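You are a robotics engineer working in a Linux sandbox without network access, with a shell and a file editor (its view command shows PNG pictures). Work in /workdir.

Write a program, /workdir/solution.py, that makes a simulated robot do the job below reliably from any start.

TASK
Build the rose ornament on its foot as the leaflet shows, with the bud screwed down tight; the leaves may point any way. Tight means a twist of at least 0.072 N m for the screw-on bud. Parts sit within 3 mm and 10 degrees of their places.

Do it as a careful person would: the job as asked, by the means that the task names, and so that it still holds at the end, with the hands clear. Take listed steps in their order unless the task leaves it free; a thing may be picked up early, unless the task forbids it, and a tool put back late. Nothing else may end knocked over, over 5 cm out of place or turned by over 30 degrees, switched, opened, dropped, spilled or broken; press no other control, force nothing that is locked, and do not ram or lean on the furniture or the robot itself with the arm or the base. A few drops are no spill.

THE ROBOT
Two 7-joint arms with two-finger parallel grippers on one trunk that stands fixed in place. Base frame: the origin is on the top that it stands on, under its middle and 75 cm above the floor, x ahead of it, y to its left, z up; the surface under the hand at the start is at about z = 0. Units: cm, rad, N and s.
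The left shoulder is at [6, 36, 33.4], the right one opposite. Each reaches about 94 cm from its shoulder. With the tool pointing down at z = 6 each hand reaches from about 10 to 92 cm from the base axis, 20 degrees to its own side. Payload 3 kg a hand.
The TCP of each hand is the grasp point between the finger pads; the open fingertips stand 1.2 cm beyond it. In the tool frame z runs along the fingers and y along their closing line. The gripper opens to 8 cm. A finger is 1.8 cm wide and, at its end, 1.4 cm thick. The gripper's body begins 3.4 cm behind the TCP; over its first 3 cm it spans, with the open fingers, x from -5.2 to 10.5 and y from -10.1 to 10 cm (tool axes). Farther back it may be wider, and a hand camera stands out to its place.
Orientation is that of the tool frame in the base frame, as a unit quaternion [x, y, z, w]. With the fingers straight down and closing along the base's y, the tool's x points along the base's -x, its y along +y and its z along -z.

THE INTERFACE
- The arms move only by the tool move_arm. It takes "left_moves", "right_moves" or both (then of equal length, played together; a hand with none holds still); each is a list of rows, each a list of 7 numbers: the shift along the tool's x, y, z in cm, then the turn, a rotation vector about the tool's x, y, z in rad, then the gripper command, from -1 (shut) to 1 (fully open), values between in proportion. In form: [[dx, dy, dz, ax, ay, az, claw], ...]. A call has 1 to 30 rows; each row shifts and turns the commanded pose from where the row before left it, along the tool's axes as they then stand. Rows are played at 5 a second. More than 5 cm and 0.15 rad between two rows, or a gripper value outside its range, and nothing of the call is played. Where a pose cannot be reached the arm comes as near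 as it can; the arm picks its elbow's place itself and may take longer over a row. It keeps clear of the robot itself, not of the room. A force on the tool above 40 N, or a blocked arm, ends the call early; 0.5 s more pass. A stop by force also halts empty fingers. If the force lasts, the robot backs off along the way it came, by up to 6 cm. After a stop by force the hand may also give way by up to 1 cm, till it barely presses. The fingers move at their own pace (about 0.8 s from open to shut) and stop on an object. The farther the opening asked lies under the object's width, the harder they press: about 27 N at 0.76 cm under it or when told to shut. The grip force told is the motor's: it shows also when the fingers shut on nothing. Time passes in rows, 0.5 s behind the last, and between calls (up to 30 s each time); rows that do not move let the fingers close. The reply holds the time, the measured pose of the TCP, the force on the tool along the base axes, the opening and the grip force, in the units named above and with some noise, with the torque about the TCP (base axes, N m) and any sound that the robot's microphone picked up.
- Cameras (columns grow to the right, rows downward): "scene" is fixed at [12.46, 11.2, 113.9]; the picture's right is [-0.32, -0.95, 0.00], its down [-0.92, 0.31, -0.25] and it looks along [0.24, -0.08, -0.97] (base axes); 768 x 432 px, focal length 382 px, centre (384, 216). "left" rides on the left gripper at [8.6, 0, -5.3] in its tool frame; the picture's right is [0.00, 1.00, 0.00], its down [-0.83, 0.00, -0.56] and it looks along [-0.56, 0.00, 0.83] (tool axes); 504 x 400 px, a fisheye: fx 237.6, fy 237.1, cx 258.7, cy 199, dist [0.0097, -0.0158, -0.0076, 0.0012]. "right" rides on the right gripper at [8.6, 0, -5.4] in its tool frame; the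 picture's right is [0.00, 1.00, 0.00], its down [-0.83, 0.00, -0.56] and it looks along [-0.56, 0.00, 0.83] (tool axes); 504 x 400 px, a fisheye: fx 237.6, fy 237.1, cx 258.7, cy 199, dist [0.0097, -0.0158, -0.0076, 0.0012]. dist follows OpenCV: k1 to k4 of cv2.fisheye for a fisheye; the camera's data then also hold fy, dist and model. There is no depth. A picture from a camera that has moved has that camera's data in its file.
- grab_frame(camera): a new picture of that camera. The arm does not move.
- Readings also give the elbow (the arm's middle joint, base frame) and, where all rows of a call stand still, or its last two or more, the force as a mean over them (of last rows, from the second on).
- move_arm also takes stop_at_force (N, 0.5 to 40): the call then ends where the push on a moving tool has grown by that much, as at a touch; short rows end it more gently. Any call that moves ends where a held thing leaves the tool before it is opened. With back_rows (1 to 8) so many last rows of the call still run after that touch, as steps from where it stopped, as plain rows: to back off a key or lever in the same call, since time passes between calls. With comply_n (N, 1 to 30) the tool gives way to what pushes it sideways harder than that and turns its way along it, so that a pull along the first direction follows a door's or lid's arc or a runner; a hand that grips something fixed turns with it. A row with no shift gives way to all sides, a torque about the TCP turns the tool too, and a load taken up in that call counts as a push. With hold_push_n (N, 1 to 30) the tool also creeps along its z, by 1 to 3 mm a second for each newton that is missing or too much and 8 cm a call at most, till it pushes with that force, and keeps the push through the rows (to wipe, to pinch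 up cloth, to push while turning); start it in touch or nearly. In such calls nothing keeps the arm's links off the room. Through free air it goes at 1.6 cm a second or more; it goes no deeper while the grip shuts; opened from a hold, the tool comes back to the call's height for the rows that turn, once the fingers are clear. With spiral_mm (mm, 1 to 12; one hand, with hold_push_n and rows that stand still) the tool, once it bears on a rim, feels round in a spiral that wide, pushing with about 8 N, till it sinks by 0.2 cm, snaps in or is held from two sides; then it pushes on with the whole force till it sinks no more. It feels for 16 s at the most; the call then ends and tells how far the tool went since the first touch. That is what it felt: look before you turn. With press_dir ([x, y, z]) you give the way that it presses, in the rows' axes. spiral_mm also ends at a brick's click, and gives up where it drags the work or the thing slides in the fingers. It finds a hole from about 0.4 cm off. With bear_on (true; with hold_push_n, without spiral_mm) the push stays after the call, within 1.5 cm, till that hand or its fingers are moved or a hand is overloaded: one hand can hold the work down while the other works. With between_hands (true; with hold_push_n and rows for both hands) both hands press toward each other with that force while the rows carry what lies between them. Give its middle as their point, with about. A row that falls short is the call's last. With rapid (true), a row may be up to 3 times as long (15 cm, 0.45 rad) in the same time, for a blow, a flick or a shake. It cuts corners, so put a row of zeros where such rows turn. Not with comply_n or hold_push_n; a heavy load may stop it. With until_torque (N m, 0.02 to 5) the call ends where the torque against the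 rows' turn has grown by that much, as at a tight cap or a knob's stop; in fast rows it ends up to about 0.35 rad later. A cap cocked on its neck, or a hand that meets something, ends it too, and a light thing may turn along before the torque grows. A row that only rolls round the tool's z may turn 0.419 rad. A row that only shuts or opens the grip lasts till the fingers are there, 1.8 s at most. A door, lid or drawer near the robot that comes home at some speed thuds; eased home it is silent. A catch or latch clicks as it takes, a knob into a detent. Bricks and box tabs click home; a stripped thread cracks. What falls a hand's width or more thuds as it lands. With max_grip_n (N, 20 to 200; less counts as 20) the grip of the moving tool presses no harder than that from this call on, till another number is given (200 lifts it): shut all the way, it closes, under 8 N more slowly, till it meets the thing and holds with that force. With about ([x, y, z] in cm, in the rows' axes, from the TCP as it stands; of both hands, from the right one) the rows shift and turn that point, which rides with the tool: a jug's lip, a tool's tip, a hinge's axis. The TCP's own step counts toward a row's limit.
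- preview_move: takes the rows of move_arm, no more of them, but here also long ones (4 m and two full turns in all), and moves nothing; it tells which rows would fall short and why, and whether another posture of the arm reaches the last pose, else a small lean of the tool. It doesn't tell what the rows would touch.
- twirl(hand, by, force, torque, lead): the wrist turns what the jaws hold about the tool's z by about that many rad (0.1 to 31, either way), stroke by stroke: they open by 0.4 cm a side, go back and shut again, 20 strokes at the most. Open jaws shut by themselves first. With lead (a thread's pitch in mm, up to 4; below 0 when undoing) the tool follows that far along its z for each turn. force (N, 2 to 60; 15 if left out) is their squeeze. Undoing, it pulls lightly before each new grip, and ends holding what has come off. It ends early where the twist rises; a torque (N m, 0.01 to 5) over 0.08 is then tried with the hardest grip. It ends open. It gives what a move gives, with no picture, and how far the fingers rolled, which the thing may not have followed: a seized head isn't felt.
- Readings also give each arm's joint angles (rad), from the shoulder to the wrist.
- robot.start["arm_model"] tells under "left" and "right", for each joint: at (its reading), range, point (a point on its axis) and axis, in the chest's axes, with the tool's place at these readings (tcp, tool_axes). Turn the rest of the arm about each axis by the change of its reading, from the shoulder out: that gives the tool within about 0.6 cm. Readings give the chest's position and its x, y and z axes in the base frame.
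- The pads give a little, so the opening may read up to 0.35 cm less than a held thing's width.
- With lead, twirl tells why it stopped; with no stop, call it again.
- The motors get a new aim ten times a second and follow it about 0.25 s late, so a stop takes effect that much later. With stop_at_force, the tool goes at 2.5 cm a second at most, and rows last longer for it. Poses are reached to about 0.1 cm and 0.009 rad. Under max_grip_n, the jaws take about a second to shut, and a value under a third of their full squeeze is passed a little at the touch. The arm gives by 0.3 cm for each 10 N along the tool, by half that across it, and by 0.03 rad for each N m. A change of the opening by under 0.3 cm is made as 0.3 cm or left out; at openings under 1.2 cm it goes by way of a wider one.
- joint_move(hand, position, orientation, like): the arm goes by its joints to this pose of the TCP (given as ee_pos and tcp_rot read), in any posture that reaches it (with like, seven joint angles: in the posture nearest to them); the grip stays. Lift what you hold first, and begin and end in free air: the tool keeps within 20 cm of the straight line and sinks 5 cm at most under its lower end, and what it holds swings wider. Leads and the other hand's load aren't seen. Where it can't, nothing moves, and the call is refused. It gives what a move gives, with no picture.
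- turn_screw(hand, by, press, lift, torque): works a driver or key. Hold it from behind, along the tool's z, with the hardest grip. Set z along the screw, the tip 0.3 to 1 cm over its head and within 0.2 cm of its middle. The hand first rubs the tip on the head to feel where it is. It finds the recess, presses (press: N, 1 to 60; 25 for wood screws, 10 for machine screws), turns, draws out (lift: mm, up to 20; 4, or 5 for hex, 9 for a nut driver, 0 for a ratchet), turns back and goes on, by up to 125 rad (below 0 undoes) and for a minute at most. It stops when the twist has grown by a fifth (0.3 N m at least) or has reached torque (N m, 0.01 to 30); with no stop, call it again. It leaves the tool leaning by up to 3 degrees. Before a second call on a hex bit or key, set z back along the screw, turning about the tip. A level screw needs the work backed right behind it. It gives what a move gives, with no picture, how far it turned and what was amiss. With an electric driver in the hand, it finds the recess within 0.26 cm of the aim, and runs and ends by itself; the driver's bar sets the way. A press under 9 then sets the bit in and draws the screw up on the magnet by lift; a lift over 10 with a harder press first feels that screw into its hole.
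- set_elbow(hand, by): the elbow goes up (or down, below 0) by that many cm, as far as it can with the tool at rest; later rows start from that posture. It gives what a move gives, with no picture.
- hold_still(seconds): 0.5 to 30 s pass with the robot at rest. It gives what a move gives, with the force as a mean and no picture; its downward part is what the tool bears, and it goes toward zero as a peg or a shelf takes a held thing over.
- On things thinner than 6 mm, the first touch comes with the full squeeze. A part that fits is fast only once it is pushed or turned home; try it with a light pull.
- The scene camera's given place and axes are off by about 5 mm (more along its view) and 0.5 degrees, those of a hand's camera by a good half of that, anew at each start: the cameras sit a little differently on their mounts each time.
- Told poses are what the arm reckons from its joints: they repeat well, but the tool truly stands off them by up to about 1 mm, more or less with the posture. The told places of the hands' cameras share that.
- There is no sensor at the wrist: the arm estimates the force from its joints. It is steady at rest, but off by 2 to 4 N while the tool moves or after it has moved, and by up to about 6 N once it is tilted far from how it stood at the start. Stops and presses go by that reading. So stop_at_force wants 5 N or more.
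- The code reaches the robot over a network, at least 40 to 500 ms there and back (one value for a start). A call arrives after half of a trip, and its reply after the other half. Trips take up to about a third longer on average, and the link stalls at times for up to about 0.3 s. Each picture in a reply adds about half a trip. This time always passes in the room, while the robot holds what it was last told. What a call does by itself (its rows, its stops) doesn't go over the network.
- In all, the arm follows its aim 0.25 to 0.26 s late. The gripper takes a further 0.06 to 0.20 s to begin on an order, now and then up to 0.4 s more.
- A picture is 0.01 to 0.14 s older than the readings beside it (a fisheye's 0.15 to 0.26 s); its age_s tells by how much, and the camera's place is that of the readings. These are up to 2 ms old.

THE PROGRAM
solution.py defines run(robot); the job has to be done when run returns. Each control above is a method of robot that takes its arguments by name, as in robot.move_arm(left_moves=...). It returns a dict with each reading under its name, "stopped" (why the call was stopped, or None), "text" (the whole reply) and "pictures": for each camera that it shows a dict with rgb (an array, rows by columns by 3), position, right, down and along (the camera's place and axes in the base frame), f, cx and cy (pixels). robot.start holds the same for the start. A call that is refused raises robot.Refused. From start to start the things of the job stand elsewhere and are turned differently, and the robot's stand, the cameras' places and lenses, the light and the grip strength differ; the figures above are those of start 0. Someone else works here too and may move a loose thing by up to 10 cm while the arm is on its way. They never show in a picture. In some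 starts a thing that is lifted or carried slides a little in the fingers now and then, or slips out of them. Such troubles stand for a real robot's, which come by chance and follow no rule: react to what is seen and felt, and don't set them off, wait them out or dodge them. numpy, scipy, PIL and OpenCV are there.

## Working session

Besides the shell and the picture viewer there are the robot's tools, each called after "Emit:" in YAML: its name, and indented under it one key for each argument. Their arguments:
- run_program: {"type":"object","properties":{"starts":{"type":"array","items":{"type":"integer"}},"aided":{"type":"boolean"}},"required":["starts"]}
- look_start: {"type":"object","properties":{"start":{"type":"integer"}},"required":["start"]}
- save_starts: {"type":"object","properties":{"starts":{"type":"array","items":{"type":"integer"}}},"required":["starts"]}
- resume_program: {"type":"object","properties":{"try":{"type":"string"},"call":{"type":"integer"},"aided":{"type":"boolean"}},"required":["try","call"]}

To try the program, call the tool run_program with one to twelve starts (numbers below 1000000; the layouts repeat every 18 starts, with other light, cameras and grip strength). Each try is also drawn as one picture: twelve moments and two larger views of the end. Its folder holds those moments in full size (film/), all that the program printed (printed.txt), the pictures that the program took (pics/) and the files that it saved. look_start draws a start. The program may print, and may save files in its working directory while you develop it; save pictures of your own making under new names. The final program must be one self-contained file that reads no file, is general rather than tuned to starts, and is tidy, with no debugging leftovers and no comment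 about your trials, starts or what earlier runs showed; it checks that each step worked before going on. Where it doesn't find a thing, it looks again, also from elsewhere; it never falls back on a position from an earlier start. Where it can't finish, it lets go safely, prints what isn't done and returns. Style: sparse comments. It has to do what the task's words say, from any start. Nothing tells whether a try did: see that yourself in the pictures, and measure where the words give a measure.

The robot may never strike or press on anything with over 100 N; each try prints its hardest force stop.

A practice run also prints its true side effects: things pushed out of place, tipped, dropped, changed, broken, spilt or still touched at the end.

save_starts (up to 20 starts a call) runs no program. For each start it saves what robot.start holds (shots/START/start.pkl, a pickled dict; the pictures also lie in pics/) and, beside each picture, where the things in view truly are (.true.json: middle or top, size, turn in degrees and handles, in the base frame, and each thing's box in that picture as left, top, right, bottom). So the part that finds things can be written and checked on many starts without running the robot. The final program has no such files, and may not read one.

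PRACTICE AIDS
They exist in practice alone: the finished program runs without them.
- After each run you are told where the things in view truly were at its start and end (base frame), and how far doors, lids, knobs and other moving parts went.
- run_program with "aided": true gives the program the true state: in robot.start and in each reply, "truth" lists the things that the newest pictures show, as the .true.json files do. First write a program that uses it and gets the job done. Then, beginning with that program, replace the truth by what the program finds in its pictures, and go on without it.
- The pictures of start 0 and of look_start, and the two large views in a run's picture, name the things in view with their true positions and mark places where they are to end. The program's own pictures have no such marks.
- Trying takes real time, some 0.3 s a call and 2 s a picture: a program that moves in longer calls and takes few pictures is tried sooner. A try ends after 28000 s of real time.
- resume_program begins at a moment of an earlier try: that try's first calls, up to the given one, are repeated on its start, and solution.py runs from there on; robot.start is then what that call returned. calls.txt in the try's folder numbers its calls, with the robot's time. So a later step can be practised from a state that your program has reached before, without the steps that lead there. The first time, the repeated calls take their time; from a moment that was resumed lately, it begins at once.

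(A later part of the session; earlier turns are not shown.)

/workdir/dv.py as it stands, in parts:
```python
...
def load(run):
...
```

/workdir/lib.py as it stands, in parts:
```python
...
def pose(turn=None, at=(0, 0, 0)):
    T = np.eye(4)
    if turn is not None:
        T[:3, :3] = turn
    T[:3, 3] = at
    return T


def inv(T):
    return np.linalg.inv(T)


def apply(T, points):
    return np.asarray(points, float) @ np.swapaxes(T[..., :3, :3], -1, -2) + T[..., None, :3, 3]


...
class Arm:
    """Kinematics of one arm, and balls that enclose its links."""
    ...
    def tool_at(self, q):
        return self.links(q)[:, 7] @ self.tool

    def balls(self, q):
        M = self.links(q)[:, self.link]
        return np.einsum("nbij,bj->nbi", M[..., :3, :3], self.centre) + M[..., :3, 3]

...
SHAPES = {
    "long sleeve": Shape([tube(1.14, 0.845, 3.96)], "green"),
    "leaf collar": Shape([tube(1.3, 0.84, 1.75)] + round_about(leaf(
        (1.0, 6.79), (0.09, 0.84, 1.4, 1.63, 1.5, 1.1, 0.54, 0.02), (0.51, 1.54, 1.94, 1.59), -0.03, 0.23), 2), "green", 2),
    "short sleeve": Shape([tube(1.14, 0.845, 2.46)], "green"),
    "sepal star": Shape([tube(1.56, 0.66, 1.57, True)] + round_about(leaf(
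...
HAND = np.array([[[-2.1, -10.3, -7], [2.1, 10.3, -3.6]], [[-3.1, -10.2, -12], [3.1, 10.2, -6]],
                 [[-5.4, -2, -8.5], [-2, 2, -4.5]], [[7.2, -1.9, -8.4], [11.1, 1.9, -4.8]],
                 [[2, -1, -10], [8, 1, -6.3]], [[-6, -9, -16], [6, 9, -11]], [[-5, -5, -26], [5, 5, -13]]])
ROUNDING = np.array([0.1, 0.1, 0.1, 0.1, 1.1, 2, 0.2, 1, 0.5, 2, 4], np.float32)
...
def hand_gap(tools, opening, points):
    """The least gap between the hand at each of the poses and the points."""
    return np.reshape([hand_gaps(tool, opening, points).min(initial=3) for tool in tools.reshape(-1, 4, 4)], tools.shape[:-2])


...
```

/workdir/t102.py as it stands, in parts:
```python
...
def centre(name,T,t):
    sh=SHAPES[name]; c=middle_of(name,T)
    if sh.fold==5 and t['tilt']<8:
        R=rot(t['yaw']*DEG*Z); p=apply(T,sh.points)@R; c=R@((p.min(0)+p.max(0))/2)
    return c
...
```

```bash
cd /workdir && python3 - <<'E'
L=[l.split() for l in open('runs/060_start1039/calls.txt')]
for i,l in enumerate(L[:-1]):
    if l[3]=='hold_still' and L[i+1][3]!='grab_frame':
        print([' '.join(x) for x in L[i-14:i+10]]); print()
E
ls runs/060_start1039/pics | grep png | tr '\n' ' '; sed -n 119,218p lib.py
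```

```text
[]

['30 51.5 s joint_move', '31 53.1 s hold_still', '32 53.6 s grab_frame', '33 72.7 s joint_move', '34 75.4 s joint_move', '35 78.2 s joint_move', '36 79.8 s hold_still', '37 80.4 s grab_frame', '38 85.7 s joint_move', '39 87.4 s hold_still', '40 87.9 s grab_frame', '41 93.3 s joint_move', '42 94.9 s hold_still', '43 95.5 s grab_frame', '44 97.5 s hold_still', '45 99.7 s joint_move', '46 102.1 s joint_move', '47 103.4 s move_arm', '48 105.3 s joint_move', '49 107.5 s joint_move', '50 109.0 s hold_still', '51 109.7 s grab_frame', '52 112.1 s joint_move', '53 113.7 s hold_still']

['125 284.5 s joint_move', '126 286.1 s hold_still', '127 286.6 s grab_frame', '128 289.1 s joint_move', '129 292.1 s joint_move', '130 295.3 s joint_move', '131 297.0 s hold_still', '132 297.6 s grab_frame', '133 300.4 s joint_move', '134 302.6 s joint_move', '135 305.4 s joint_move', '136 307.1 s joint_move', '137 309.6 s joint_move', '138 311.9 s joint_move', '139 313.6 s hold_still', '140 315.9 s joint_move', '141 318.7 s joint_move', '142 321.6 s move_arm', '143 323.8 s joint_move', '144 326.1 s joint_move', '145 327.7 s hold_still', '146 328.3 s grab_frame', '147 330.6 s joint_move', '148 332.2 s hold_still']

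000_left.png 000_right.png 000_scene.png 010_left.png 014_left.png 017_left.png 021_left.png 029_right.png 033_right.png 036_right.png 040_right.png 047_right.png 051_right.png 055_right.png 065_left.png 069_left.png 074_left.png 078_left.png 085_right.png 088_right.png 093_right.png 098_right.png 104_right.png 108_right.png 111_right.png 116_right.png 121_right.png 133_left.png 141_left.png 145_left.png 156_left.png 161_left.png 177_left.png 180_left.png 185_left.png 191_right.png 194_right.png 199_right.png 205_right.png 208_right.png 212_right.png 216_right.png 221_right.png 232_left.png 239_left.png 242_left.png 255_left.png 260_left.png 270_right.png 278_left.png 282_left.png 289_right.png 292_right.png 297_right.png 303_right.png 306_right.png 309_right.png 313_right.png 317_right.png 323_right.png 331_right.png 336_right.png 347_right.png 352_right.png 357_right.png 362_right.png 366_right.png 371_right.png 378_right.png 382_right.png 388_right.png 391_right.png 397_right.png 400_right.png 406_right.png 409_right.png 414_right.png 417_right.png 422_right.png 428_right.png 432_right.png 436_right.png 448_left.png 455_left.png 459_left.png 470_left.png 475_left.png 480_left.png 489_right.png 496_right.png 501_right.png 510_right.png 513_right.png 518_right.png 523_right.png 530_right.png 533_right.png 543_right.png 546_right.png 553_left.png 558_left.png 561_left.png 565_left.png 568_left.png 575_right.png 578_right.png 582_right.png 587_right.png 590_right.png 594_right.png 599_right.png 608_left.png 619_right.png 626_right.png 632_right.png 640_right.png 646_right.png 653_right.png 660_right.png 664_right.png 671_right.png 681_right.png 685_right.png 698_right.png 706_right.png 713_right.png 721_right.png 728_right.png 735_right.png 742_right.png 749_right.png 756_right.png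 760_right.png 765_right.png 769_right.png 772_right.png class Arm:
    """Kinematics of one arm, and balls that enclose its links."""

    def __init__(self, start, hand):
        model = start["arm_model"][hand]
        chest, axes = np.array(start["chest position"]), np.array(start["chest axes"])
        self.at = np.array(model["at"])
        self.low, self.high = np.array(model["range"]).T
        self.point = np.array(model["point"]) @ axes + chest
        self.axis = unit(np.array(model["axis"]) @ axes)
        tool_axes = np.array(model["tool_axes"]) @ axes
        self.tool = pose(frame(tool_axes[2], tool_axes[1]), np.array(model["tcp"]) @ axes + chest)
        self.shoulder = self.point[0]
        self.side = np.sign(self.shoulder[1])
        self.link, self.centre, self.radius = self._balls()

    def _balls(self):
        p, a = self.point, self.axis
        upper = unit(p[2] - p[0])
        fore = a[4] * np.sign(a[4] @ (p[4] - p[3]))
        tool, inward = self.tool, -self.side * a[5]
        balls = [(0, p[0] - h * Z, PEDESTAL) for h in (30, 25, 20, 15, 10)]
        balls += [(0, p[0] - 27 * Z - 8 * X, 11.5)]
        balls += [(1, p[0] + s * a[1], 6.5) for s in (-7, 0, 7)]
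        balls += [(2, p[0] + s * upper, 6.5) for s in (8, 16, 24)]
        balls += [(3, p[3] + s * a[3], 6.5) for s in (-5.5, 0, 5.5)]
        balls += [(4, p[4] - s * fore, 6.2) for s in (33, 27, 21)]
        balls += [(5, p[4] - s * fore + t * inward, r) for s, t, r in ((15, 6, 4.5), (8, 8.5, 4.5), (0, 4.5, 5.5), (0, 9, 5.6))]
        balls += [(6, p[4], 5.5)]
        balls += [(7, apply(tool, [[0, 0, -z]])[0], 5.2) for z in (25, 19, 13)]
        balls += [(7, apply(tool, [[0, y, -7]])[0], 4.0) for y in (-7, -2.5, 2.5, 7)]
        balls += [(7, apply(tool, [[8.6, 0, -6]])[0], 2.8), (7, apply(tool, [[4, 0, -8.5]])[0], 2.5)]
        balls += [(7, apply(tool, [[0, y, -1]])[0], 2.2) for y in (-4, 0, 4)]
        return (np.array(column) for column in zip(*balls))

    def links(self, q):
        """The motion of every link from the posture in which the model was given."""
        q = np.atleast_2d(q)
        chain = [np.tile(np.eye(4), (len(q), 1, 1))]
        for j in range(7):
            step = chain[0].copy()
            K = np.cross(np.eye(3), self.axis[j])
            d = (q[:, j] - self.at[j])[:, None, None]
            step[:, :3, :3] += np.sin(d) * K + (1 - np.cos(d)) * (K @ K)
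            step[:, :3, 3] = self.point[j] - step[:, :3, :3] @ self.point[j]
            chain.append(chain[-1] @ step)
        return np.stack(chain, 1)

    def tool_at(self, q):
        return self.links(q)[:, 7] @ self.tool

    def balls(self, q):
        M = self.links(q)[:, self.link]
        return np.einsum("nbij,bj->nbi", M[..., :3, :3], self.centre) + M[..., :3, 3]

    def slack(self, q):
        """Each posture's distance to the nearest end of a joint's range; the elbow needs less."""
        room = np.minimum(q - self.low, self.high - q)
        return (room * [1, 1, 1, 2.5, 1, 1, 1]).min(-1)

    def solve(self, goals, q, rounds=45, relax=True):
        """Postures that reach the goals, found from q. Returns them and which ones got there."""
        q = np.array(q, float)
        for i in range(rounds):
            M = self.links(q)
            T = M[:, 7] @ self.tool
            axes = np.einsum("njab,jb->nja", M[:, :7, :3, :3], self.axis)
            points = np.einsum("njab,jb->nja", M[:, :7, :3, :3], self.point) + M[:, :7, :3, 3]
            turn = rotvec(goals[:, :3, :3] @ np.swapaxes(T[:, :3, :3], 1, 2))
            error = np.concatenate([(goals[:, :3, 3] - T[:, :3, 3]) / 30, turn], 1)
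            J = np.swapaxes(np.concatenate([np.cross(axes, T[:, None, :3, 3] - points) / 30, axes], 2), 1, 2)
            pull = np.zeros_like(q)
            if relax and i < rounds - 8:
                pull = np.maximum(0, self.low + 0.5 - q) - np.maximum(0, q - self.high + 0.5)
                pull[:, 3] = 0
                pull[:, 2] -= 0.25 * q[:, 2]
            rest = error - np.einsum("nij,nj->ni", J, pull)
            gain = np.linalg.solve(J @ np.swapaxes(J, 1, 2) + 1e-3 * np.eye(6), rest[..., None])[..., 0]
            step = np.einsum("nij,ni->nj", J, gain) + pull
            step *= np.minimum(1, 0.4 / (np.abs(step).max(1, keepdims=True) + 1e-9))
            q = np.clip(q + step, self.low + 0.02, self.high - 0.02)
        return q, np.abs(error).max(1) < 2e-3

    def postures(self, goals):
        """For each goal the easiest posture with the elbow up, and whether there is one."""
        goals = np.asarray(goals)
        wrist = goals[:, :3, 3] - 20 * goals[:, :3, 2] - self.shoulder
        seeds = np.tile([0, 0.1, 0, 2.1, 0, 0.9, 0], (len(goals), 3, 1)).astype(float)
        seeds[..., 0] = (np.arctan2(wrist[:, 1], wrist[:, 0]) * self.axis[0, 2])[:, None]
        seeds[..., 6] = self.low[6] + (self.high[6] - self.low[6]) * np.array([0.17, 0.5, 0.83])
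        q, found = self.solve(np.repeat(goals, 3, 0), seeds.reshape(-1, 7))
        strain = np.where(found, self.strain(q), np.inf).reshape(-1, 3)
        best = strain.argmin(1)
        rows = np.arange(len(goals))
        return q.reshape(-1, 3, 7)[rows, best], np.isfinite(strain[rows, best])

    def strain(self, q):
        near_end = np.maximum(0, 0.5 - self.slack(q))
        return 8 * near_end ** 2 + 0.3 * q[:, 2] ** 2 + 0.15 * q[:, 4] ** 2 + np.maximum(0, 0.9 - q[:, 3]) ** 2
```

```bash
cd /workdir && python3 - <<'E'
import glob, json, cv2, numpy as np
L=[l.split() for l in open('runs/060_start1039/calls.txt')]
g=[int(l[0]) for l in L if l[3]=='grab_frame']
fs=[f for f in sorted(glob.glob('runs/060_start1039/pics/*.png')) if '/000_' not in f]
print(len(g),len(fs))
sel=[]
for c,f in zip(g,fs):
    if 105<c<160:
        j=json.load(open(f[:-4]+'.json')); print(c,f[-14:],j.get('position'),j.get('along')); sel.append((c,f))
ims=[]
for c,f in sel[:9]:
    im=cv2.imread(f); cv2.putText(im,'%d %s'%(c,f[-9:-4]),(4,18),0,0.6,(255,0,0),2); ims.append(im)
while len(ims)<9: ims.append(ims[0]*0)
cv2.imwrite('m0.png',np.vstack([np.hstack(ims[i:i+3]) for i in (0,3,6)]))
E
cat > x_show.py <<'E'


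def run(robot):
    print(robot.start['text'])
    for c in ('scene', 'left', 'right'):
        robot.grab_frame(camera=c)
E
cat lib.py x_show.py > solution.py
```

```text
133 133
107 s/133_left.png [31.17, 32.07, 15.72] [0.1137, -0.1142, -0.987]
114 s/141_left.png [30.23, 33.09, 23.92] [0.1143, -0.1158, -0.9867]
118 s/145_left.png [27.17, 0.05, 36.36] [0.1023, -0.1325, -0.9858]
127 s/156_left.png [43.04, 8.56, 20.42] [-0.5667, -0.4788, -0.6705]
132 s/161_left.png [28.68, -24.09, 22.99] [-0.3506, -0.1327, -0.927]
146 s/177_left.png [40.27, 1.87, 39.62] [-0.0982, 0.194, -0.9761]
149 s/180_left.png [28.32, 7.93, 41.57] [0.0924, 0.2285, -0.9691]
153 s/185_left.png [32.26, 49.75, 43.71] [0.0, -0.179, -0.9838]
159 /191_right.png [40.25, -1.79, 39.83] [-0.095, -0.1948, -0.9763]
```

Emit:
resume_program:
  try: "060_start1039"
  call: 138
  aided: true

```text
start 1039: the program ran to its end; ended at 315 s after 3 calls; force stops 1, the hardest at 40 N; side effects: rose foot is still touched; picture: runs/061_start1039/film.png
truly, at the start (base frame, cm): ornament foot middle [29.5, 2.2, 8.7], turned -112.0 degrees; long stem sleeve middle [34.1, 29.1, 2.9], turned -64.0 degrees; leaf collar middle [20.9, -26.7, 1.9], turned 0.0 degrees; short stem sleeve middle [22.6, -42.9, 2.2], turned -35.0 degrees; sepal star middle [22.7, 19.4, 1.7], turned -84.0 degrees; large petal cup middle [32.7, 39.1, 3.2], turned 72.0 degrees; medium petal cup middle [25.2, -14.4, 3.1], turned -79.0 degrees; small petal cup middle [35.7, 18.9, 2.9], turned -68.0 degrees; screw-on bud middle [44.3, -15.1, 1.6], turned -169.0 degrees; glue nozzle middle [48.0, -34.5, 16.9], turned to 120.0 degrees (shut 0.0, open 120.0); glue bottle collar middle [48.0, -34.5, 15.0], turned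 -128.0 degrees; glue bottle middle [48.0, -34.5, 7.8], turned -128.0 degrees; leaflet middle [66.8, 18.0, 13.3], turned -90.0 degrees; orange middle [64.6, -52.6, 10.6], turned -41.0 degrees; orange middle [67.4, -59.1, 16.4], turned -90.0 degrees; orange middle [72.0, -57.7, 10.1], turned -91.0 degrees
truly, at the end (base frame, cm): ornament foot middle [29.6, -3.2, 8.7], turned -116.0 degrees; long stem sleeve middle [29.5, -3.2, 4.8], turned -44.0 degrees; leaf collar middle [20.9, -26.7, 1.9], turned 0.0 degrees; short stem sleeve middle [22.6, -42.9, 2.2], turned -35.0 degrees; sepal star middle [22.7, 19.4, 1.7], turned -84.0 degrees; large petal cup middle [32.7, 39.1, 3.2], turned 72.0 degrees; medium petal cup middle [25.2, -14.4, 3.1], turned -79.0 degrees; small petal cup middle [35.7, 18.9, 2.9], turned -68.0 degrees; screw-on bud middle [44.3, -15.1, 1.6], turned -169.0 degrees; parts board middle [26.0, -29.3, 0.5], turned -90.0 degrees; narrow three-petal cone middle [42.9, 1.4, 2.7], its own corners [[40.3, 4.3, 0.2], [41.7, -2.4, 0.2], [45.4, -1.4, 0.2], [46.0, 4.1, 0.1]], 67% lying open; wide two-petal cone middle [49.6, -3.6, 1.1], its own corners [[46.6, -2.8, 2.3], [48.6, -6.3, 0.1], [49.7, -7.0, 1.5], [51.4, -2.1, 0.4]], 47% lying open; paper bud middle [52.0, -16.9, 0.4], its own corners [[50.4, -15.8, 0.5], [50.2, -17.2, 0.5], [53.5, -17.5, 0.2], [53.6, -17.1, 0.2]], 100% lying open; glue bottle collar middle [48.0, -34.5, 15.0], turned -128.0 degrees; glue nozzle middle [48.0, -34.5, 16.9], turned to 120.0 degrees (shut 0.0, open 120.0); glue bottle middle [48.0, -34.5, 7.8], turned -128.0 degrees
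truly, parts that move: glue nozzle turns from 0 (shut) to 120 (open) degrees: 120 at the start, 120 to 120 on the way, 120 at the end
clock: 311.9
left_ee_pos: [41.95, 35.95, 76.35]
left_tcp_rot: [-0.361, 0.877, -0.121, 0.292]
left_wrist_force: [-0.2, 1.7, 1.8]
left_moment: [-0.03, 0.02, -0.27]
left_grip_width: 3.78
left_gripper_force: 0.0
left_joint angles: [-0.01, -0.698, 0.005, 1.799, 0.009, 1.398, 0.777]
left_elbow: [-7.99, 35.79, 62.88]
right_ee_pos: [24.11, -15.7, 12.12]
right_tcp_rot: [0.688, -0.596, 0.297, 0.288]
right_wrist_force: [-3.5, -5.0, 4.8]
right_moment: [0.81, -0.45, 0.3]
right_grip_width: 8.0
right_gripper_force: 0.0
right_joint angles: [1.004, 0.087, 0.096, 2.648, -0.447, 1.216, -0.276]
right_elbow: [11.19, -26.4, 64.21]
chest position: [-0.0, 0.0, 33.4]
chest axes: [[1.0, 0.0, 0.0], [0.0, 1.0, 0.0], [0.0, 0.0, 1.0]]
stops so far: 1, the hardest at 40 N
stopped (right hand): the force on the tool passed its limit at 40 N (the readings are from after the stop); the commanded pose is now the measured one
```

View /workdir/runs/061_start1039/film.png

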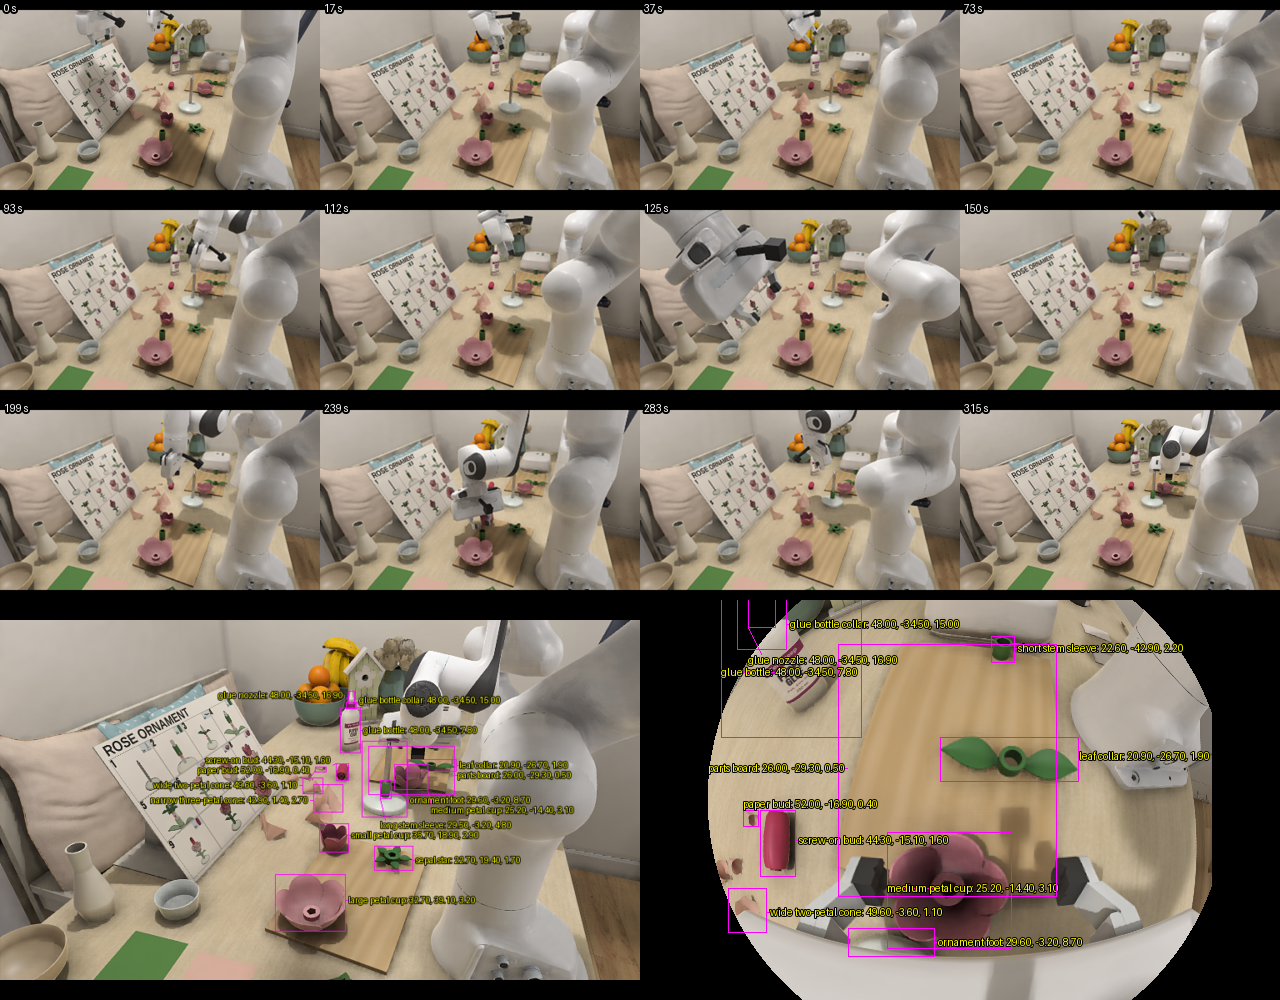

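View /workdir/m0.png

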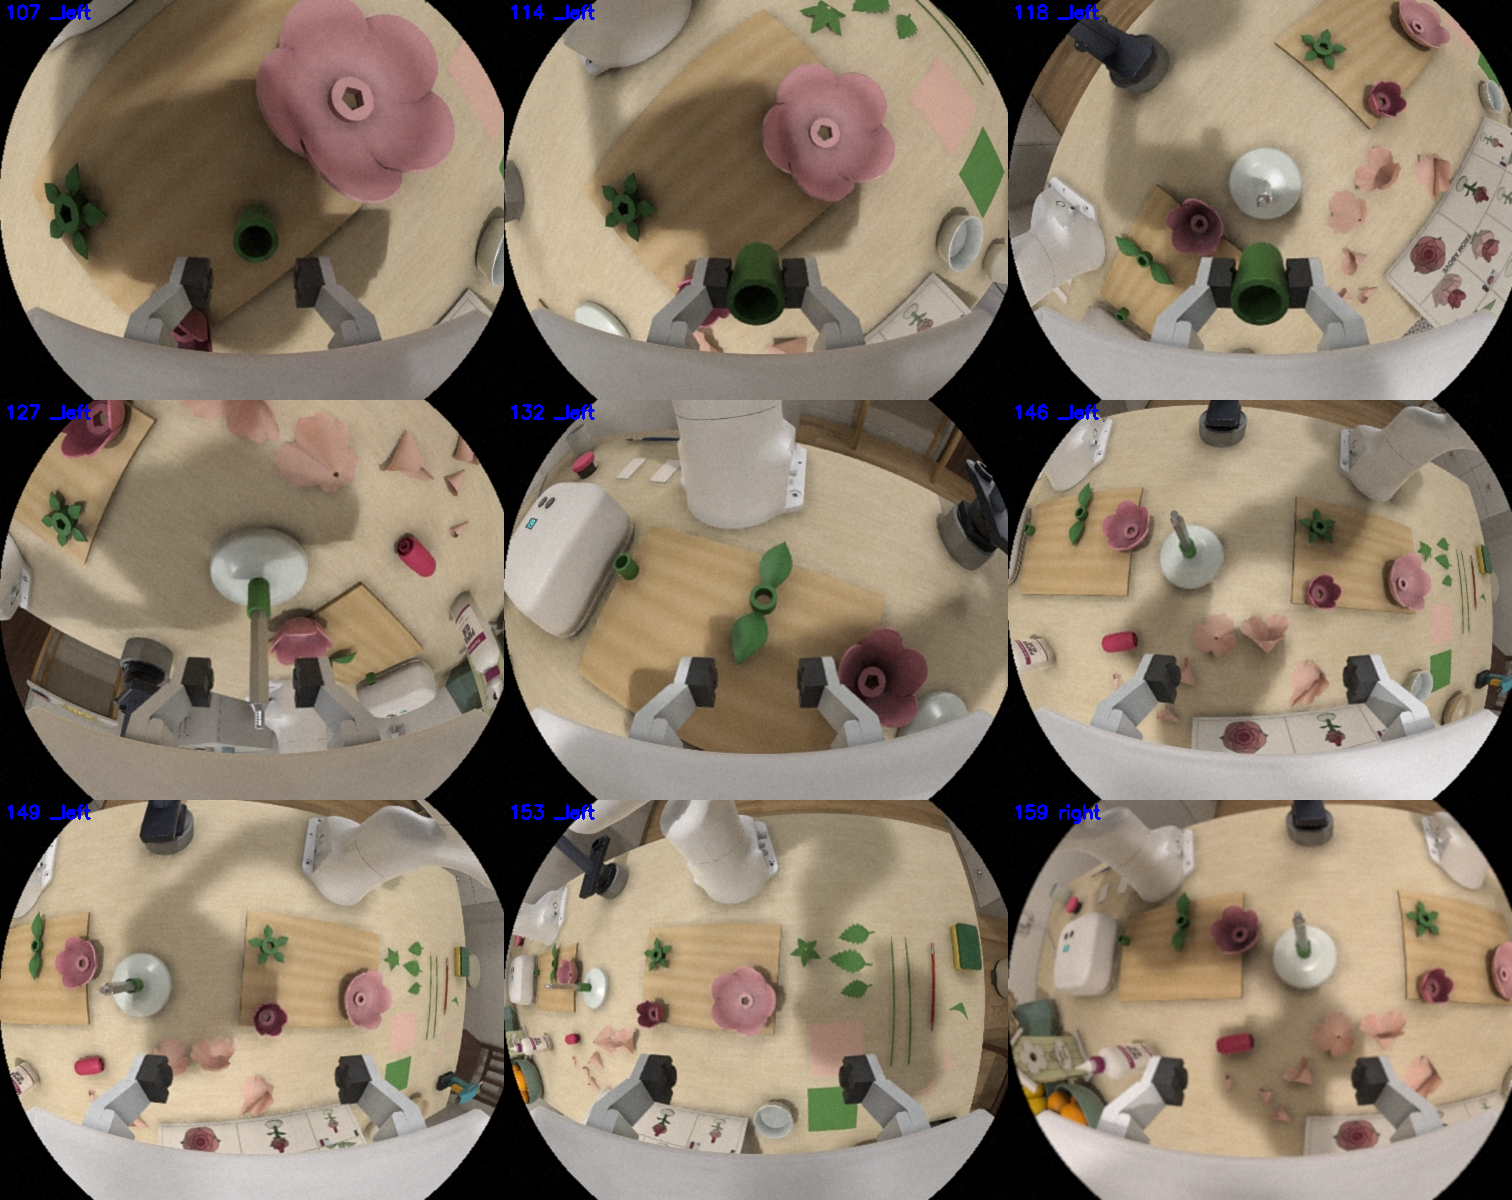

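```bash
cd /workdir && cp lib.py solution.py; sed -n 1268,1530p lib.py
```

```text
# Where the left camera surveys from and what it looks at; the right one mirrors that.
LOOKOUTS = np.array([[[40, 8, 40], [36, 16, 0]], [[28, 14, 42], [32, 24, 0]], [[42, 40, 40], [36, 32, 0]],
                     [[32, 56, 44], [32, 48, 0]]], float)


class Table:
    """What is known of the table, and the ways of looking at it."""

    def __init__(self, rig):
        self.rig = rig
        self.foot, self.built, self.loose, self.refuted = None, {}, {}, []
        self.clutter = lattice((14, 80), (-78, 78), (22, 23), 2).reshape(-1, 3)
        self.uneven, self.surveys, self.surveyed, self.bud_axis = None, 0, set(), np.zeros(3)
        self.refresh()

    def ornament(self):
        if self.foot is None:
            return []
        parts = [(SHAPES[name], self.foot @ offset) for name, offset in self.built.items()]
        return [(SHAPES["foot"], self.foot), (SHAPES["stem"], self.foot)] + parts

    def bodies(self, without=None):
        return self.ornament() + [(SHAPES[name], ways[0][1]) for name, ways in self.loose.items() if name != without]

    def points(self, without=None):
        return np.concatenate([np.zeros((0, 3))] + [apply(T, shape.cloud) for shape, T in self.bodies(without)])

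    def solids(self, without):
        """Points on the other parts, and on the bounds within which the robot lets no hand come."""
        arc = (PEDESTAL - 0.1) * np.array([heading(a) for a in np.arange(-1.6, 1.6, 0.08)])
        bounds = [arc + arm.shoulder * [1, 1, 0] + z * Z for arm in self.rig.arms.values() for z in range(1, 24)]
        return np.concatenate([self.points(without)[::2], *bounds])

    def around(self, name, T):
        """The solids and the clutter near a part."""
        return [points[np.linalg.norm(points - T[:3, 3], axis=1) < 42] for points in (self.solids(name), self.clutter)]

    def refresh(self, *more):
        self.rig.obstacles = cKDTree(np.concatenate([self.clutter, self.points(), *more]))

    def on_axis(self, z):
        return self.foot[:3, 3] * [1, 1, 0] + z * Z

    def top(self):
        return max(apply(T, shape.points)[:, 2].max() for shape, T in self.ornament())

    def from_stem(self, name, T):
        return (middle_of(name, T) - self.foot[:3, 3]) * [1, 1, 0]

    def free_places(self, without):
        """A few places on the table with room round them, well away from the foot, each after its cost."""
        places = lattice((32, 56), (-44, 45), (0, 1), 2).reshape(-1, 3)
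        room = cKDTree(np.concatenate([self.clutter, self.points(without)])[:, :2]).query(places[:, :2])[0]
        plain = cKDTree(self.uneven[:, :2]).query(places[:, :2])[0]
        worth = np.minimum(room, 14) + 2 * np.minimum(plain, 6) - 0.1 * np.abs(places[:, 0] - 42)
        cramped = (room < SHAPES[without].radius + 1.5) | (plain < 3.5)
        worth[cramped | (np.linalg.norm(places - self.on_axis(0), axis=1) < 22)] = 0
        chosen = []
        while worth.max() > 0 and len(chosen) < 3:
            place = places[worth.argmax()]
            chosen.append((0.25 * (26 - worth.max()), place))
            worth[np.linalg.norm(places - place, axis=1) < 12] = 0
        return chosen

    def survey(self):
        """Looks over the whole table with both hands, from a little elsewhere each time."""
        rig, views = self.rig, []
        wander = 6 * heading(2.4 * self.surveys) * (self.surveys > 0)
        for hand in HANDS:
            rig.use(hand)
            rig.jaws(hand, 8)
            own = []
            for eye, target in (LOOKOUTS + wander) * [1, rig.arms[hand].side, 1]:
                q, found = rig.arms[hand].postures([rig.aim(hand, target, eye, X)])
                if found[0] and rig.clearance(hand, q)[0] > 0 and rig.reach(hand, q[0]):
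                    own.append(rig.look(hand))
            if rig.table_tint[hand] is None:
                own.append(rig.first_view[hand])
                rig.calibrate(hand, own)
            views += own
        self.surveys += 1
        survey = Survey(views)
        self.find_foot(survey)
        wanted = [name for name in SEAT if name not in self.built]
        self.loose = survey.find(wanted, self.ornament(), self.refuted)
        self.surveyed = set(self.loose)
        clutter = survey.clutter(self.points()[::3])
        bases = np.array([arm.shoulder[:2] for arm in rig.arms.values()])
        self.clutter = clutter[np.linalg.norm(clutter[:, None, :2] - bases, axis=-1).min(1) > 11]
        self.uneven = survey.uneven()
        self.refresh()
        self.measure_foot()

    def fit_ornament(self, T, views, reaches, spread=SLIDING, hiding=()):
        riders = [(SHAPES[name], offset) for name, offset in self.built.items() if name != "leaf collar"]
        if "leaf collar" in self.built:
            hiding = [*hiding, (SHAPES["leaf collar"], T @ self.built["leaf collar"])]
        return fit(SHAPES["foot"], T, views, reaches, spread, hiding, [(SHAPES["stem"], np.eye(4))] + riders)

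    def turnings(self, T, count=6):
        """The ornament's pose with the turns that its sepals and petals could tell apart."""
        yaws = wrap(np.arange(count) * FIFTH / count, FIFTH)
        return [T @ pose(rot(yaw * Z)) for yaw in yaws] if "sepal star" in self.built else [T]

    def track_turn(self, view):
        """Follows the ornament as it turns and creeps on the table. False if the view does not show it well."""
        T, score = max((self.fit_ornament(U, [view], (7, 4, 3, 2), FLAT) for U in self.turnings(self.foot, 12)), key=second)
        if shown := score > 0.55 and gap(T, self.foot)[0] < 0.8:
            self.foot = pose(rot(yaw_of(T) * Z), T[:3, 3] * [1, 1, 0])
        return shown

    def find_foot(self, survey):
        starts = [pose(None, T[:3, 3] * [1, 1, 0]) for _, _, T in survey.guesses("foot")]
        if self.foot is not None:
            starts = [self.foot] + [pose(self.foot[:3, :3], T[:3, 3]) for T in starts]
        fits = [self.fit_ornament(U, survey.nearest_views(T[:3, 3]), (5, 3, 2)) for T in starts for U in self.turnings(T)]
        T, score = max(fits, key=second, default=(None, 0))
        if score < 0.45:
            raise Trouble("the foot is not to be seen")
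        self.foot = T

    def measure_foot(self):
        """The stem's place and turn, from three sides."""
        views = []
        for _ in range(3):
            views.append(self.glance(self.on_axis(15.5), (15, 19, 24), (32, 45), apart=views))
        T, score = self.fit_ornament(self.foot, views, (10, 6, 3, 2))
        if "sepal star" in self.built:
            T, score = max((self.fit_ornament(U, views, (6, 3, 2), FLAT) for U in self.turnings(T)), key=second)
        else:
            bare = SEAT[next(name for name in SEAT if name not in self.built)] + 1.5
            turn = wrap(stem_yaw(views, T[:3, 3] * [1, 1, 0], max(bare, 7)) - yaw_of(T), FIFTH)
            T, score = self.fit_ornament(T @ pose(rot(turn * Z)), views, (3, 2, 2))
        if score < 0.38:
            raise Trouble("the foot is not where it was seen")
        self.foot = pose(rot(yaw_of(T) * Z), T[:3, 3] * [1, 1, 0])
        self.refresh()

    def foot_shift(self, view, hiding=()):
        """How far the view shows the ornament off its place, or None if it is not about there."""
        T, score = self.fit_ornament(self.foot, [view], (7, 4, 3, 2), hiding=hiding)
        shift = (T[:3, 3] - self.foot[:3, 3]) * [1, 1, 0]
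        return shift if score > 0.45 and np.linalg.norm(shift) < 0.8 else None

    def track_foot(self, view, hiding=()):
        shift = self.foot_shift(view, hiding)
        if shift is None:
            raise Trouble("the foot has been moved")
        self.foot = shifted(self.foot, shift * np.interp(np.linalg.norm(shift), (0.35, 0.55), (0.3, 0.8)))

    def lookout(self, target, distances, elevations, apart, bearing):
        """The best place for a camera: its cost, the hand and the posture."""
        rig = self.rig
        ways = list(itertools.product(distances, elevations, np.arange(0, 360, 20) * DEG, (1, -1)))
        eyes = np.array([target + d * (math.cos(e * DEG) * heading(a) + math.sin(e * DEG) * Z) for d, e, a, _ in ways])
        far, _, side, upright = np.array(ways).T
        cost = 0.12 * (far - far.min()) + 0.5 * (upright < 0)
        cost += 0.15 * np.maximum(0, self.top() + 5 - eyes[:, 2]) * (np.linalg.norm(eyes - self.on_axis(18), axis=1) < 25)
        for view in apart:
            taken = math.atan2(*(view.eye - target)[1::-1])
            cost += 3 * np.maximum(0, 1.5 - np.abs(wrap(side - taken)))
        if bearing is not None:
            cost += 3 * wrap(side - bearing) ** 2
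        sight = target + unit(eyes - target)[:, None] * np.arange(7, 15)[:, None]
        cost += 4 * (rig.obstacles.query(sight, distance_upper_bound=3)[0].min(1) < 1.5)
        options = []
        for hand in HANDS:
            q, found = rig.arms[hand].postures([rig.aim(hand, target, eye, up * Z) for eye, up in zip(eyes, upright)])
            total = np.where(found, cost + rig.effort(hand, q, 1.2) + 0.4 * rig.resting(hand), np.inf)
            options.append((total.min(), hand, q[total.argmin()]))
        return min(options, key=first)

    def glance(self, target, distances, elevations, apart=(), bearing=None):
        """A close view of the target: from another side than the given views, or from near the given bearing."""
        for ways in [(distances, elevations)] * 2 + [((20, 26, 34), (35, 50, 65, 80))] * 3:
            cost, hand, q = self.lookout(target, *ways, apart, bearing)
            if np.isfinite(cost):
                self.rig.use(hand)
                if self.rig.reach(hand, q):
                    return self.rig.look(hand)
        raise Trouble("there is no place to look from")

    def inspect(self, name):
        """A loose part's pose, from two close views. A round one that lies has its x pointing up."""
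        for _ in range(2):
            if name not in self.loose:
                self.survey()
        if name not in self.loose:
            raise Trouble("the %s is not to be seen" % name)
        T = self.loose[name][0][1]
        target, views = middle_of(name, T), []
        self.refuted.append((name, target))
        for end in (1, -1):
            if name == "bud" and abs(T[2, 2]) < 0.7:
                views.append(self.glance(target, (19, 23, 27), (38, 48), bearing=math.atan2(end * T[1, 2], end * T[0, 2])))
            else:
                views.append(self.glance(target, (18, 23), (52, 68), apart=views))
        hiding = self.bodies(without=name)
        fits = [(odd, *best_rest(name, T, views, (10, 6, 3, 2, 2), hiding)) for odd, T in self.loose[name]]
        _, score, T = max(fits, key=lambda entry: entry[1] - entry[0] / 2)
        if score < 0.6:
            del self.loose[name]
            raise Trouble("the %s is not where it was seen" % name)
        self.refuted.pop()
        if name == "bud" and right_way(T, views) + 0.03 * T[:3, 2] @ self.bud_axis < 0:
            T = fit(SHAPES[name], end_for_end(T), views, (5, 3, 2, 2), RESTING, hiding)[0]
        if SHAPES[name].fold == 0 and abs(T[2, 2]) < 0.7:
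            T = pose(frame(T[:3, 2], np.cross(T[:3, 2], Z)), T[:3, 3])
        self.loose[name] = [(0, T)]
        self.refresh()
        return T

    def confirm(self, name, T, view, either_way):
        """A part's pose, from the view of the hand that is about to take it."""
        hiding = self.bodies(without=name)
        U, score = fit(SHAPES[name], T, [view], (8, 5, 3, 2, 2), RESTING, hiding)
        if score < 0.5:
            U, score = fit(SHAPES[name], U, [view], (5, 3, 2, 2), KNOWN, hiding)
        if score < 0.45 or gap(T, U)[0] > 0.7:
            raise Trouble("the %s has been moved" % name)
        if name == "bud":
            self.bud_axis = -U[:3, 2] * (not either_way and right_way(U, [view]) < 0)
            if self.bud_axis.any():
                raise Trouble("the bud lies the other way round")
        return U

    def stranded(self, name):
        """Whether the part lies on the ornament, and not in its place."""
        return name in self.loose and middle_of(name, self.loose[name][0][1])[2] > 8

    def on_stem(self, name):
        """Looks for a part on the ornament. It counts as built if it is in its place, else as loose. False if it isn't there."""
        shape, views = SHAPES[name], []
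        seats = (SEAT[name], STUD) if name == "bud" else (SEAT[name],)
        yaws = range(0, 180, 20) if name == "leaf collar" else (0,)
        starts = [self.foot @ pose(rot(yaw * DEG * Z), z * Z) for yaw in yaws for z in seats]
        self.built.pop(name, None)
        self.loose.pop(name, None)
        self.refresh(*(apply(at_height(self.foot, z), shape.cloud) for z in (SEAT[name], STEM_TOP)))
        for count in range(1, 6):
            elevations = (30, 42) if count < 4 else (55, 68)
            views.append(self.glance(middle_of(name, starts[0]), (20, 24, 28), elevations, apart=views[-2:]))
            if (shift := self.foot_shift(views[-1], [(shape, starts[0])] * (name != "leaf collar"))) is not None:
                views[-1].T = shifted(views[-1].T, -shift)
            if count < 5:
                T, score = max((fit(shape, T, views, (8, 5, 3, 2, 2), THREADED, self.ornament()) for T in starts), key=second)
            else:
                T, score = search(shape, self.on_axis(max(14, SEAT[name] + 3.5)), views, self.ornament())
            off = np.linalg.norm(T[:3, 3] - self.on_axis(np.clip(T[2, 3], seats[0], seats[-1])))
            if score > 0.6 and off < 0.3 and angle_between(T[:3, 2], Z) < 5 * DEG:
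                self.built[name] = at_height(inv(self.foot) @ T, np.clip(T[2, 3], seats[0], seats[-1]))
                break
        else:
            if score > 0.64 + 0.04 * doubts(self.refuted, name, T):
                self.loose[name] = [(0, end_for_end(T) if name == "bud" and T[2, 2] < 0 else T)]
                self.refuted.append((name, middle_of(name, T)))
        self.refresh()
        return name in self.built or name in self.loose


Pick = namedtuple("Pick", "hand grasp posture lift")
```

```bash
cd /workdir && export OMP_NUM_THREADS=1 && sed -n 1126,1172p lib.py && sed -n 975,993p lib.py && ls shots | head -3 && python3 - <<'E'
import pickle,glob, numpy as np
from lib import *
np.set_printoptions(precision=2,suppress=True,linewidth=200)
st=pickle.load(open(glob.glob('shots/*/start.pkl')[0],'rb'))
arm=Arm(st,'right')
q=np.array([1.004, 0.087, 0.096, 2.648, -0.447, 1.216, -0.276])
T=pose(Rotation.from_quat([0.688, -0.596, 0.297, 0.288]).as_matrix(),[24.11, -15.7, 12.12])
print(T); print(arm.tool_at(q)[0])
stem=np.array([[29.6,-3.2,z] for z in np.arange(8,17.6,0.5)])
print(apply(inv(T),stem)[::3], apply(inv(T),stem)[-1])
b=arm.balls(q)[0]
d=np.linalg.norm(b[:,None]-stem,axis=-1).min(1)-arm.radius
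for i in np.argsort(d)[:5]: print(arm.link[i], apply(inv(T),b[i:i+1]), arm.radius[i], d[i])
print(hand_gap(T[None],8,stem))
c=SHAPES['stem'].cloud; print(len(c), c[:,2].max(), np.sort(c[:,2])[-10:])
E
```

```text
DOWN = np.diag([-1.0, 1, -1])
# The hand behind its fingers, as boxes in the tool's axes: palm, the box on its back, camera, bracket and wrist.
HAND = np.array([[[-2.1, -10.3, -7], [2.1, 10.3, -3.6]], [[-3.1, -10.2, -12], [3.1, 10.2, -6]],
                 [[-5.4, -2, -8.5], [-2, 2, -4.5]], [[7.2, -1.9, -8.4], [11.1, 1.9, -4.8]],
                 [[2, -1, -10], [8, 1, -6.3]], [[-6, -9, -16], [6, 9, -11]], [[-5, -5, -26], [5, 5, -13]]])
ROUNDING = np.array([0.1, 0.1, 0.1, 0.1, 1.1, 2, 0.2, 1, 0.5, 2, 4], np.float32)

# The tool's pose in the part's axes, the opening before, the reading when shut, how much speaks against it,
# and how the part's axes change as it is taken.
Grasp = namedtuple("Grasp", "kind tool opening width cost sweep", defaults=[np.eye(4)])


def hand_gaps(tool, opening, points):
    """The gaps between the hand and those of the points that are near it."""
    low, high = np.concatenate([finger_boxes(opening)[::2], HAND]).transpose(1, 0, 2)[..., None].astype(np.float32)
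    local = ((points - tool[:3, 3]) @ tool[:3, :3]).astype(np.float32)
    local[:, 1] = np.abs(local[:, 1])
    local = local[((local > (-9, -1, -27)) & (local < (14, 13.5, 4))).all(1)].T
    outside = np.maximum(np.maximum(low - local, local - high) + ROUNDING[:, None, None], 0)
    return (np.sqrt((outside ** 2).sum(1)) - ROUNDING[:, None]).min(0)


def hand_gap(tools, opening, points):
    """The least gap between the hand at each of the poses and the points."""
    return np.reshape([hand_gaps(tool, opening, points).min(initial=3) for tool in tools.reshape(-1, 4, 4)], tools.shape[:-2])


def crowding(tools, opening, solids, clutter):
    """What speaks against the hand passing the poses. Clutter is seen too large, so its rim may be entered."""
    room, inside = 3, 0
    for tool in tools:
        room = hand_gaps(tool, opening, solids).min(initial=room)
        if room < 0.2 or (inside := max(inside, np.maximum(0, 0.5 - hand_gaps(tool, opening, clutter)).sum())) > 25:
            return np.inf
    return max(0, 1.5 - room) ** 2 + 0.1 * (3 - room) ** 2 + math.sqrt(inside)


def hand_points(opening):
    boxes = np.concatenate([finger_boxes(opening), HAND])
    return np.concatenate([np.stack(np.meshgrid(*np.linspace(*box, 12).T), -1).reshape(-1, 3) for box in boxes])


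def hand_bottom(tools, opening):
    boxes = np.concatenate([finger_boxes(opening), HAND])
    up = tools[..., None, 2, :3]
    return tools[..., 2, 3] + np.minimum(boxes[:, 0] * up, boxes[:, 1] * up).sum(-1).min(-1)

SHAPES = {
    "long sleeve": Shape([tube(1.14, 0.845, 3.96)], "green"),
    "leaf collar": Shape([tube(1.3, 0.84, 1.75)] + round_about(leaf(
        (1.0, 6.79), (0.09, 0.84, 1.4, 1.63, 1.5, 1.1, 0.54, 0.02), (0.51, 1.54, 1.94, 1.59), -0.03, 0.23), 2), "green", 2),
    "short sleeve": Shape([tube(1.14, 0.845, 2.46)], "green"),
    "sepal star": Shape([tube(1.56, 0.66, 1.57, True)] + round_about(leaf(
        (1.45, 3.95), (0.12, 0.62, 0.84, 0.75, 0.41, 0.02), (1.05, 1.28, 1.15), -0.05, 0.26), 5, FIFTH / 2), "green", 5),
    "large cup": cup_shape(WALLS["large cup"], 0),
    "medium cup": cup_shape(WALLS["medium cup"], FIFTH / 2),
    "small cup": cup_shape(WALLS["small cup"], 0),
    "bud": Shape([lathe([(0, 1), (0.43, 1), (0.43, 0), (1.22, 0), (1.5, 0.59), (1.55, 1.2), (1.6, 2.2), (1.62, 3.4),
                         (1.56, 4.7), (1.31, 6.04), (1.1, 6.04), (1.1, 4), (0.72, 4), (0.72, 6.3), (0.48, 6.3), (0.48, 4),
                         (0, 4)], 30)], "crimson"),
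    "foot": Shape([lathe([(5.56, 0), (5.56, 0.55), (5.34, 1.46), (4.64, 1.86), (2.5, 1.9), (0, 2)], 40)], "white"),
    "stem": Shape([lathe([(0.635, 2.8), (0.635, SHOULDER), (0, SHOULDER)], 5, 0.635),
                   lathe([(0.63, SHOULDER), (0.35, 16.44), (0.35, 17.44), (0, 17.44)], 12)], None, 5),
}


0
1
10
[[  0.11  -0.99   0.07  24.11]
 [ -0.65  -0.12  -0.75 -15.7 ]
 [  0.75   0.04  -0.66  12.12]
 [  0.     0.     0.     1.  ]]
[[  0.11  -0.99   0.07  24.07]
 [ -0.65  -0.13  -0.75 -15.69]
 [  0.75   0.04  -0.66  12.09]
 [  0.     0.     0.     1.  ]]
[[-10.59  -7.16  -6.31]
 [ -9.47  -7.1   -7.3 ]
 [ -8.34  -7.03  -8.29]
 [ -7.21  -6.97  -9.27]
 [ -6.08  -6.91 -10.26]
 [ -4.95  -6.84 -11.25]
 [ -3.82  -6.78 -12.23]] [ -3.45  -6.76 -12.56]
7 [[-0.05 -6.95 -7.  ]] 4.0 2.4258816837563764
7 [[ -0.04   0.05 -12.99]] 5.2 2.4268957984361137
7 [[-0.04 -2.45 -6.99]] 4.0 3.7640630140915086
7 [[ -0.05   0.06 -18.99]] 5.2 4.769287282279799
7 [[-0.04  2.55 -6.99]] 4.0 7.350462025440262
[-1.56]
713 17.44 [17.16 17.44 17.44 17.44 17.44 17.44 17.44 17.44 17.44 17.44]
```

```bash
cd /workdir && export OMP_NUM_THREADS=1 && ls runs/061_start1039/pics | tail -6; python3 - <<'E'
import pickle,glob, numpy as np, cv2
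from lib import *
np.set_printoptions(precision=1,suppress=True,linewidth=200)
st=pickle.load(open(glob.glob('shots/*/start.pkl')[0],'rb'))
arm=Arm(st,'right')
b=apply(inv(arm.tool),arm.centre[arm.link==7]); r=arm.radius[arm.link==7]
for box,ro in zip(HAND,ROUNDING[4:]):
    g=np.stack(np.meshgrid(*np.linspace(box[0]+ro,box[1]-ro,9).T),-1).reshape(-1,3)
    d=(np.linalg.norm(g[:,None]-b,axis=-1)-r).min(1)+ro
    print(box.ravel(), 'uncovered by', d.max().round(1), 'at', g[d.argmax()])
f=sorted(glob.glob('runs/061_start1039/pics/*scene.png'))[-1]
a=cv2.imread(f)[40:260,380:620]; 
c=cv2.imread(sorted(glob.glob('runs/061_start1039/film/06*'))[0]); print(c.shape)
h=c.shape[0]; c=c[:int(h*.7),:int(h*.76)]
cv2.imwrite('m0.png',np.hstack([cv2.resize(a,(720,660),interpolation=cv2.INTER_CUBIC),cv2.resize(c,(720,660),interpolation=cv2.INTER_CUBIC)]))
E
```

```text
170_scene.json
170_scene.png
171_left.json
171_left.png
172_right.json
172_right.png
[ -2.1 -10.3  -7.    2.1  10.3  -3.6] uncovered by 0.6 at [-1.   0.  -4.7]
[ -3.1 -10.2 -12.    3.1  10.2  -6. ] uncovered by 1.6 at [ -1.1   4.1 -10. ]
[-5.4 -2.  -8.5 -2.   2.  -4.5] uncovered by 2.4 at [-5.2  0.  -4.7]
[ 7.2 -1.9 -8.4 11.1  1.9 -4.8] uncovered by 0.4 at [10.1  0.9 -7.4]
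[  2.   -1.  -10.    8.    1.   -6.3] uncovered by 1.4 at [ 7.5  0.5 -9.5]
[ -6.  -9. -16.   6.   9. -11.] uncovered by 4.9 at [  4.   7. -14.]
[ -5.  -5. -26.   5.   5. -13.] uncovered by 2.1 at [ -1.   1. -22.]
(400, 640, 3)
```

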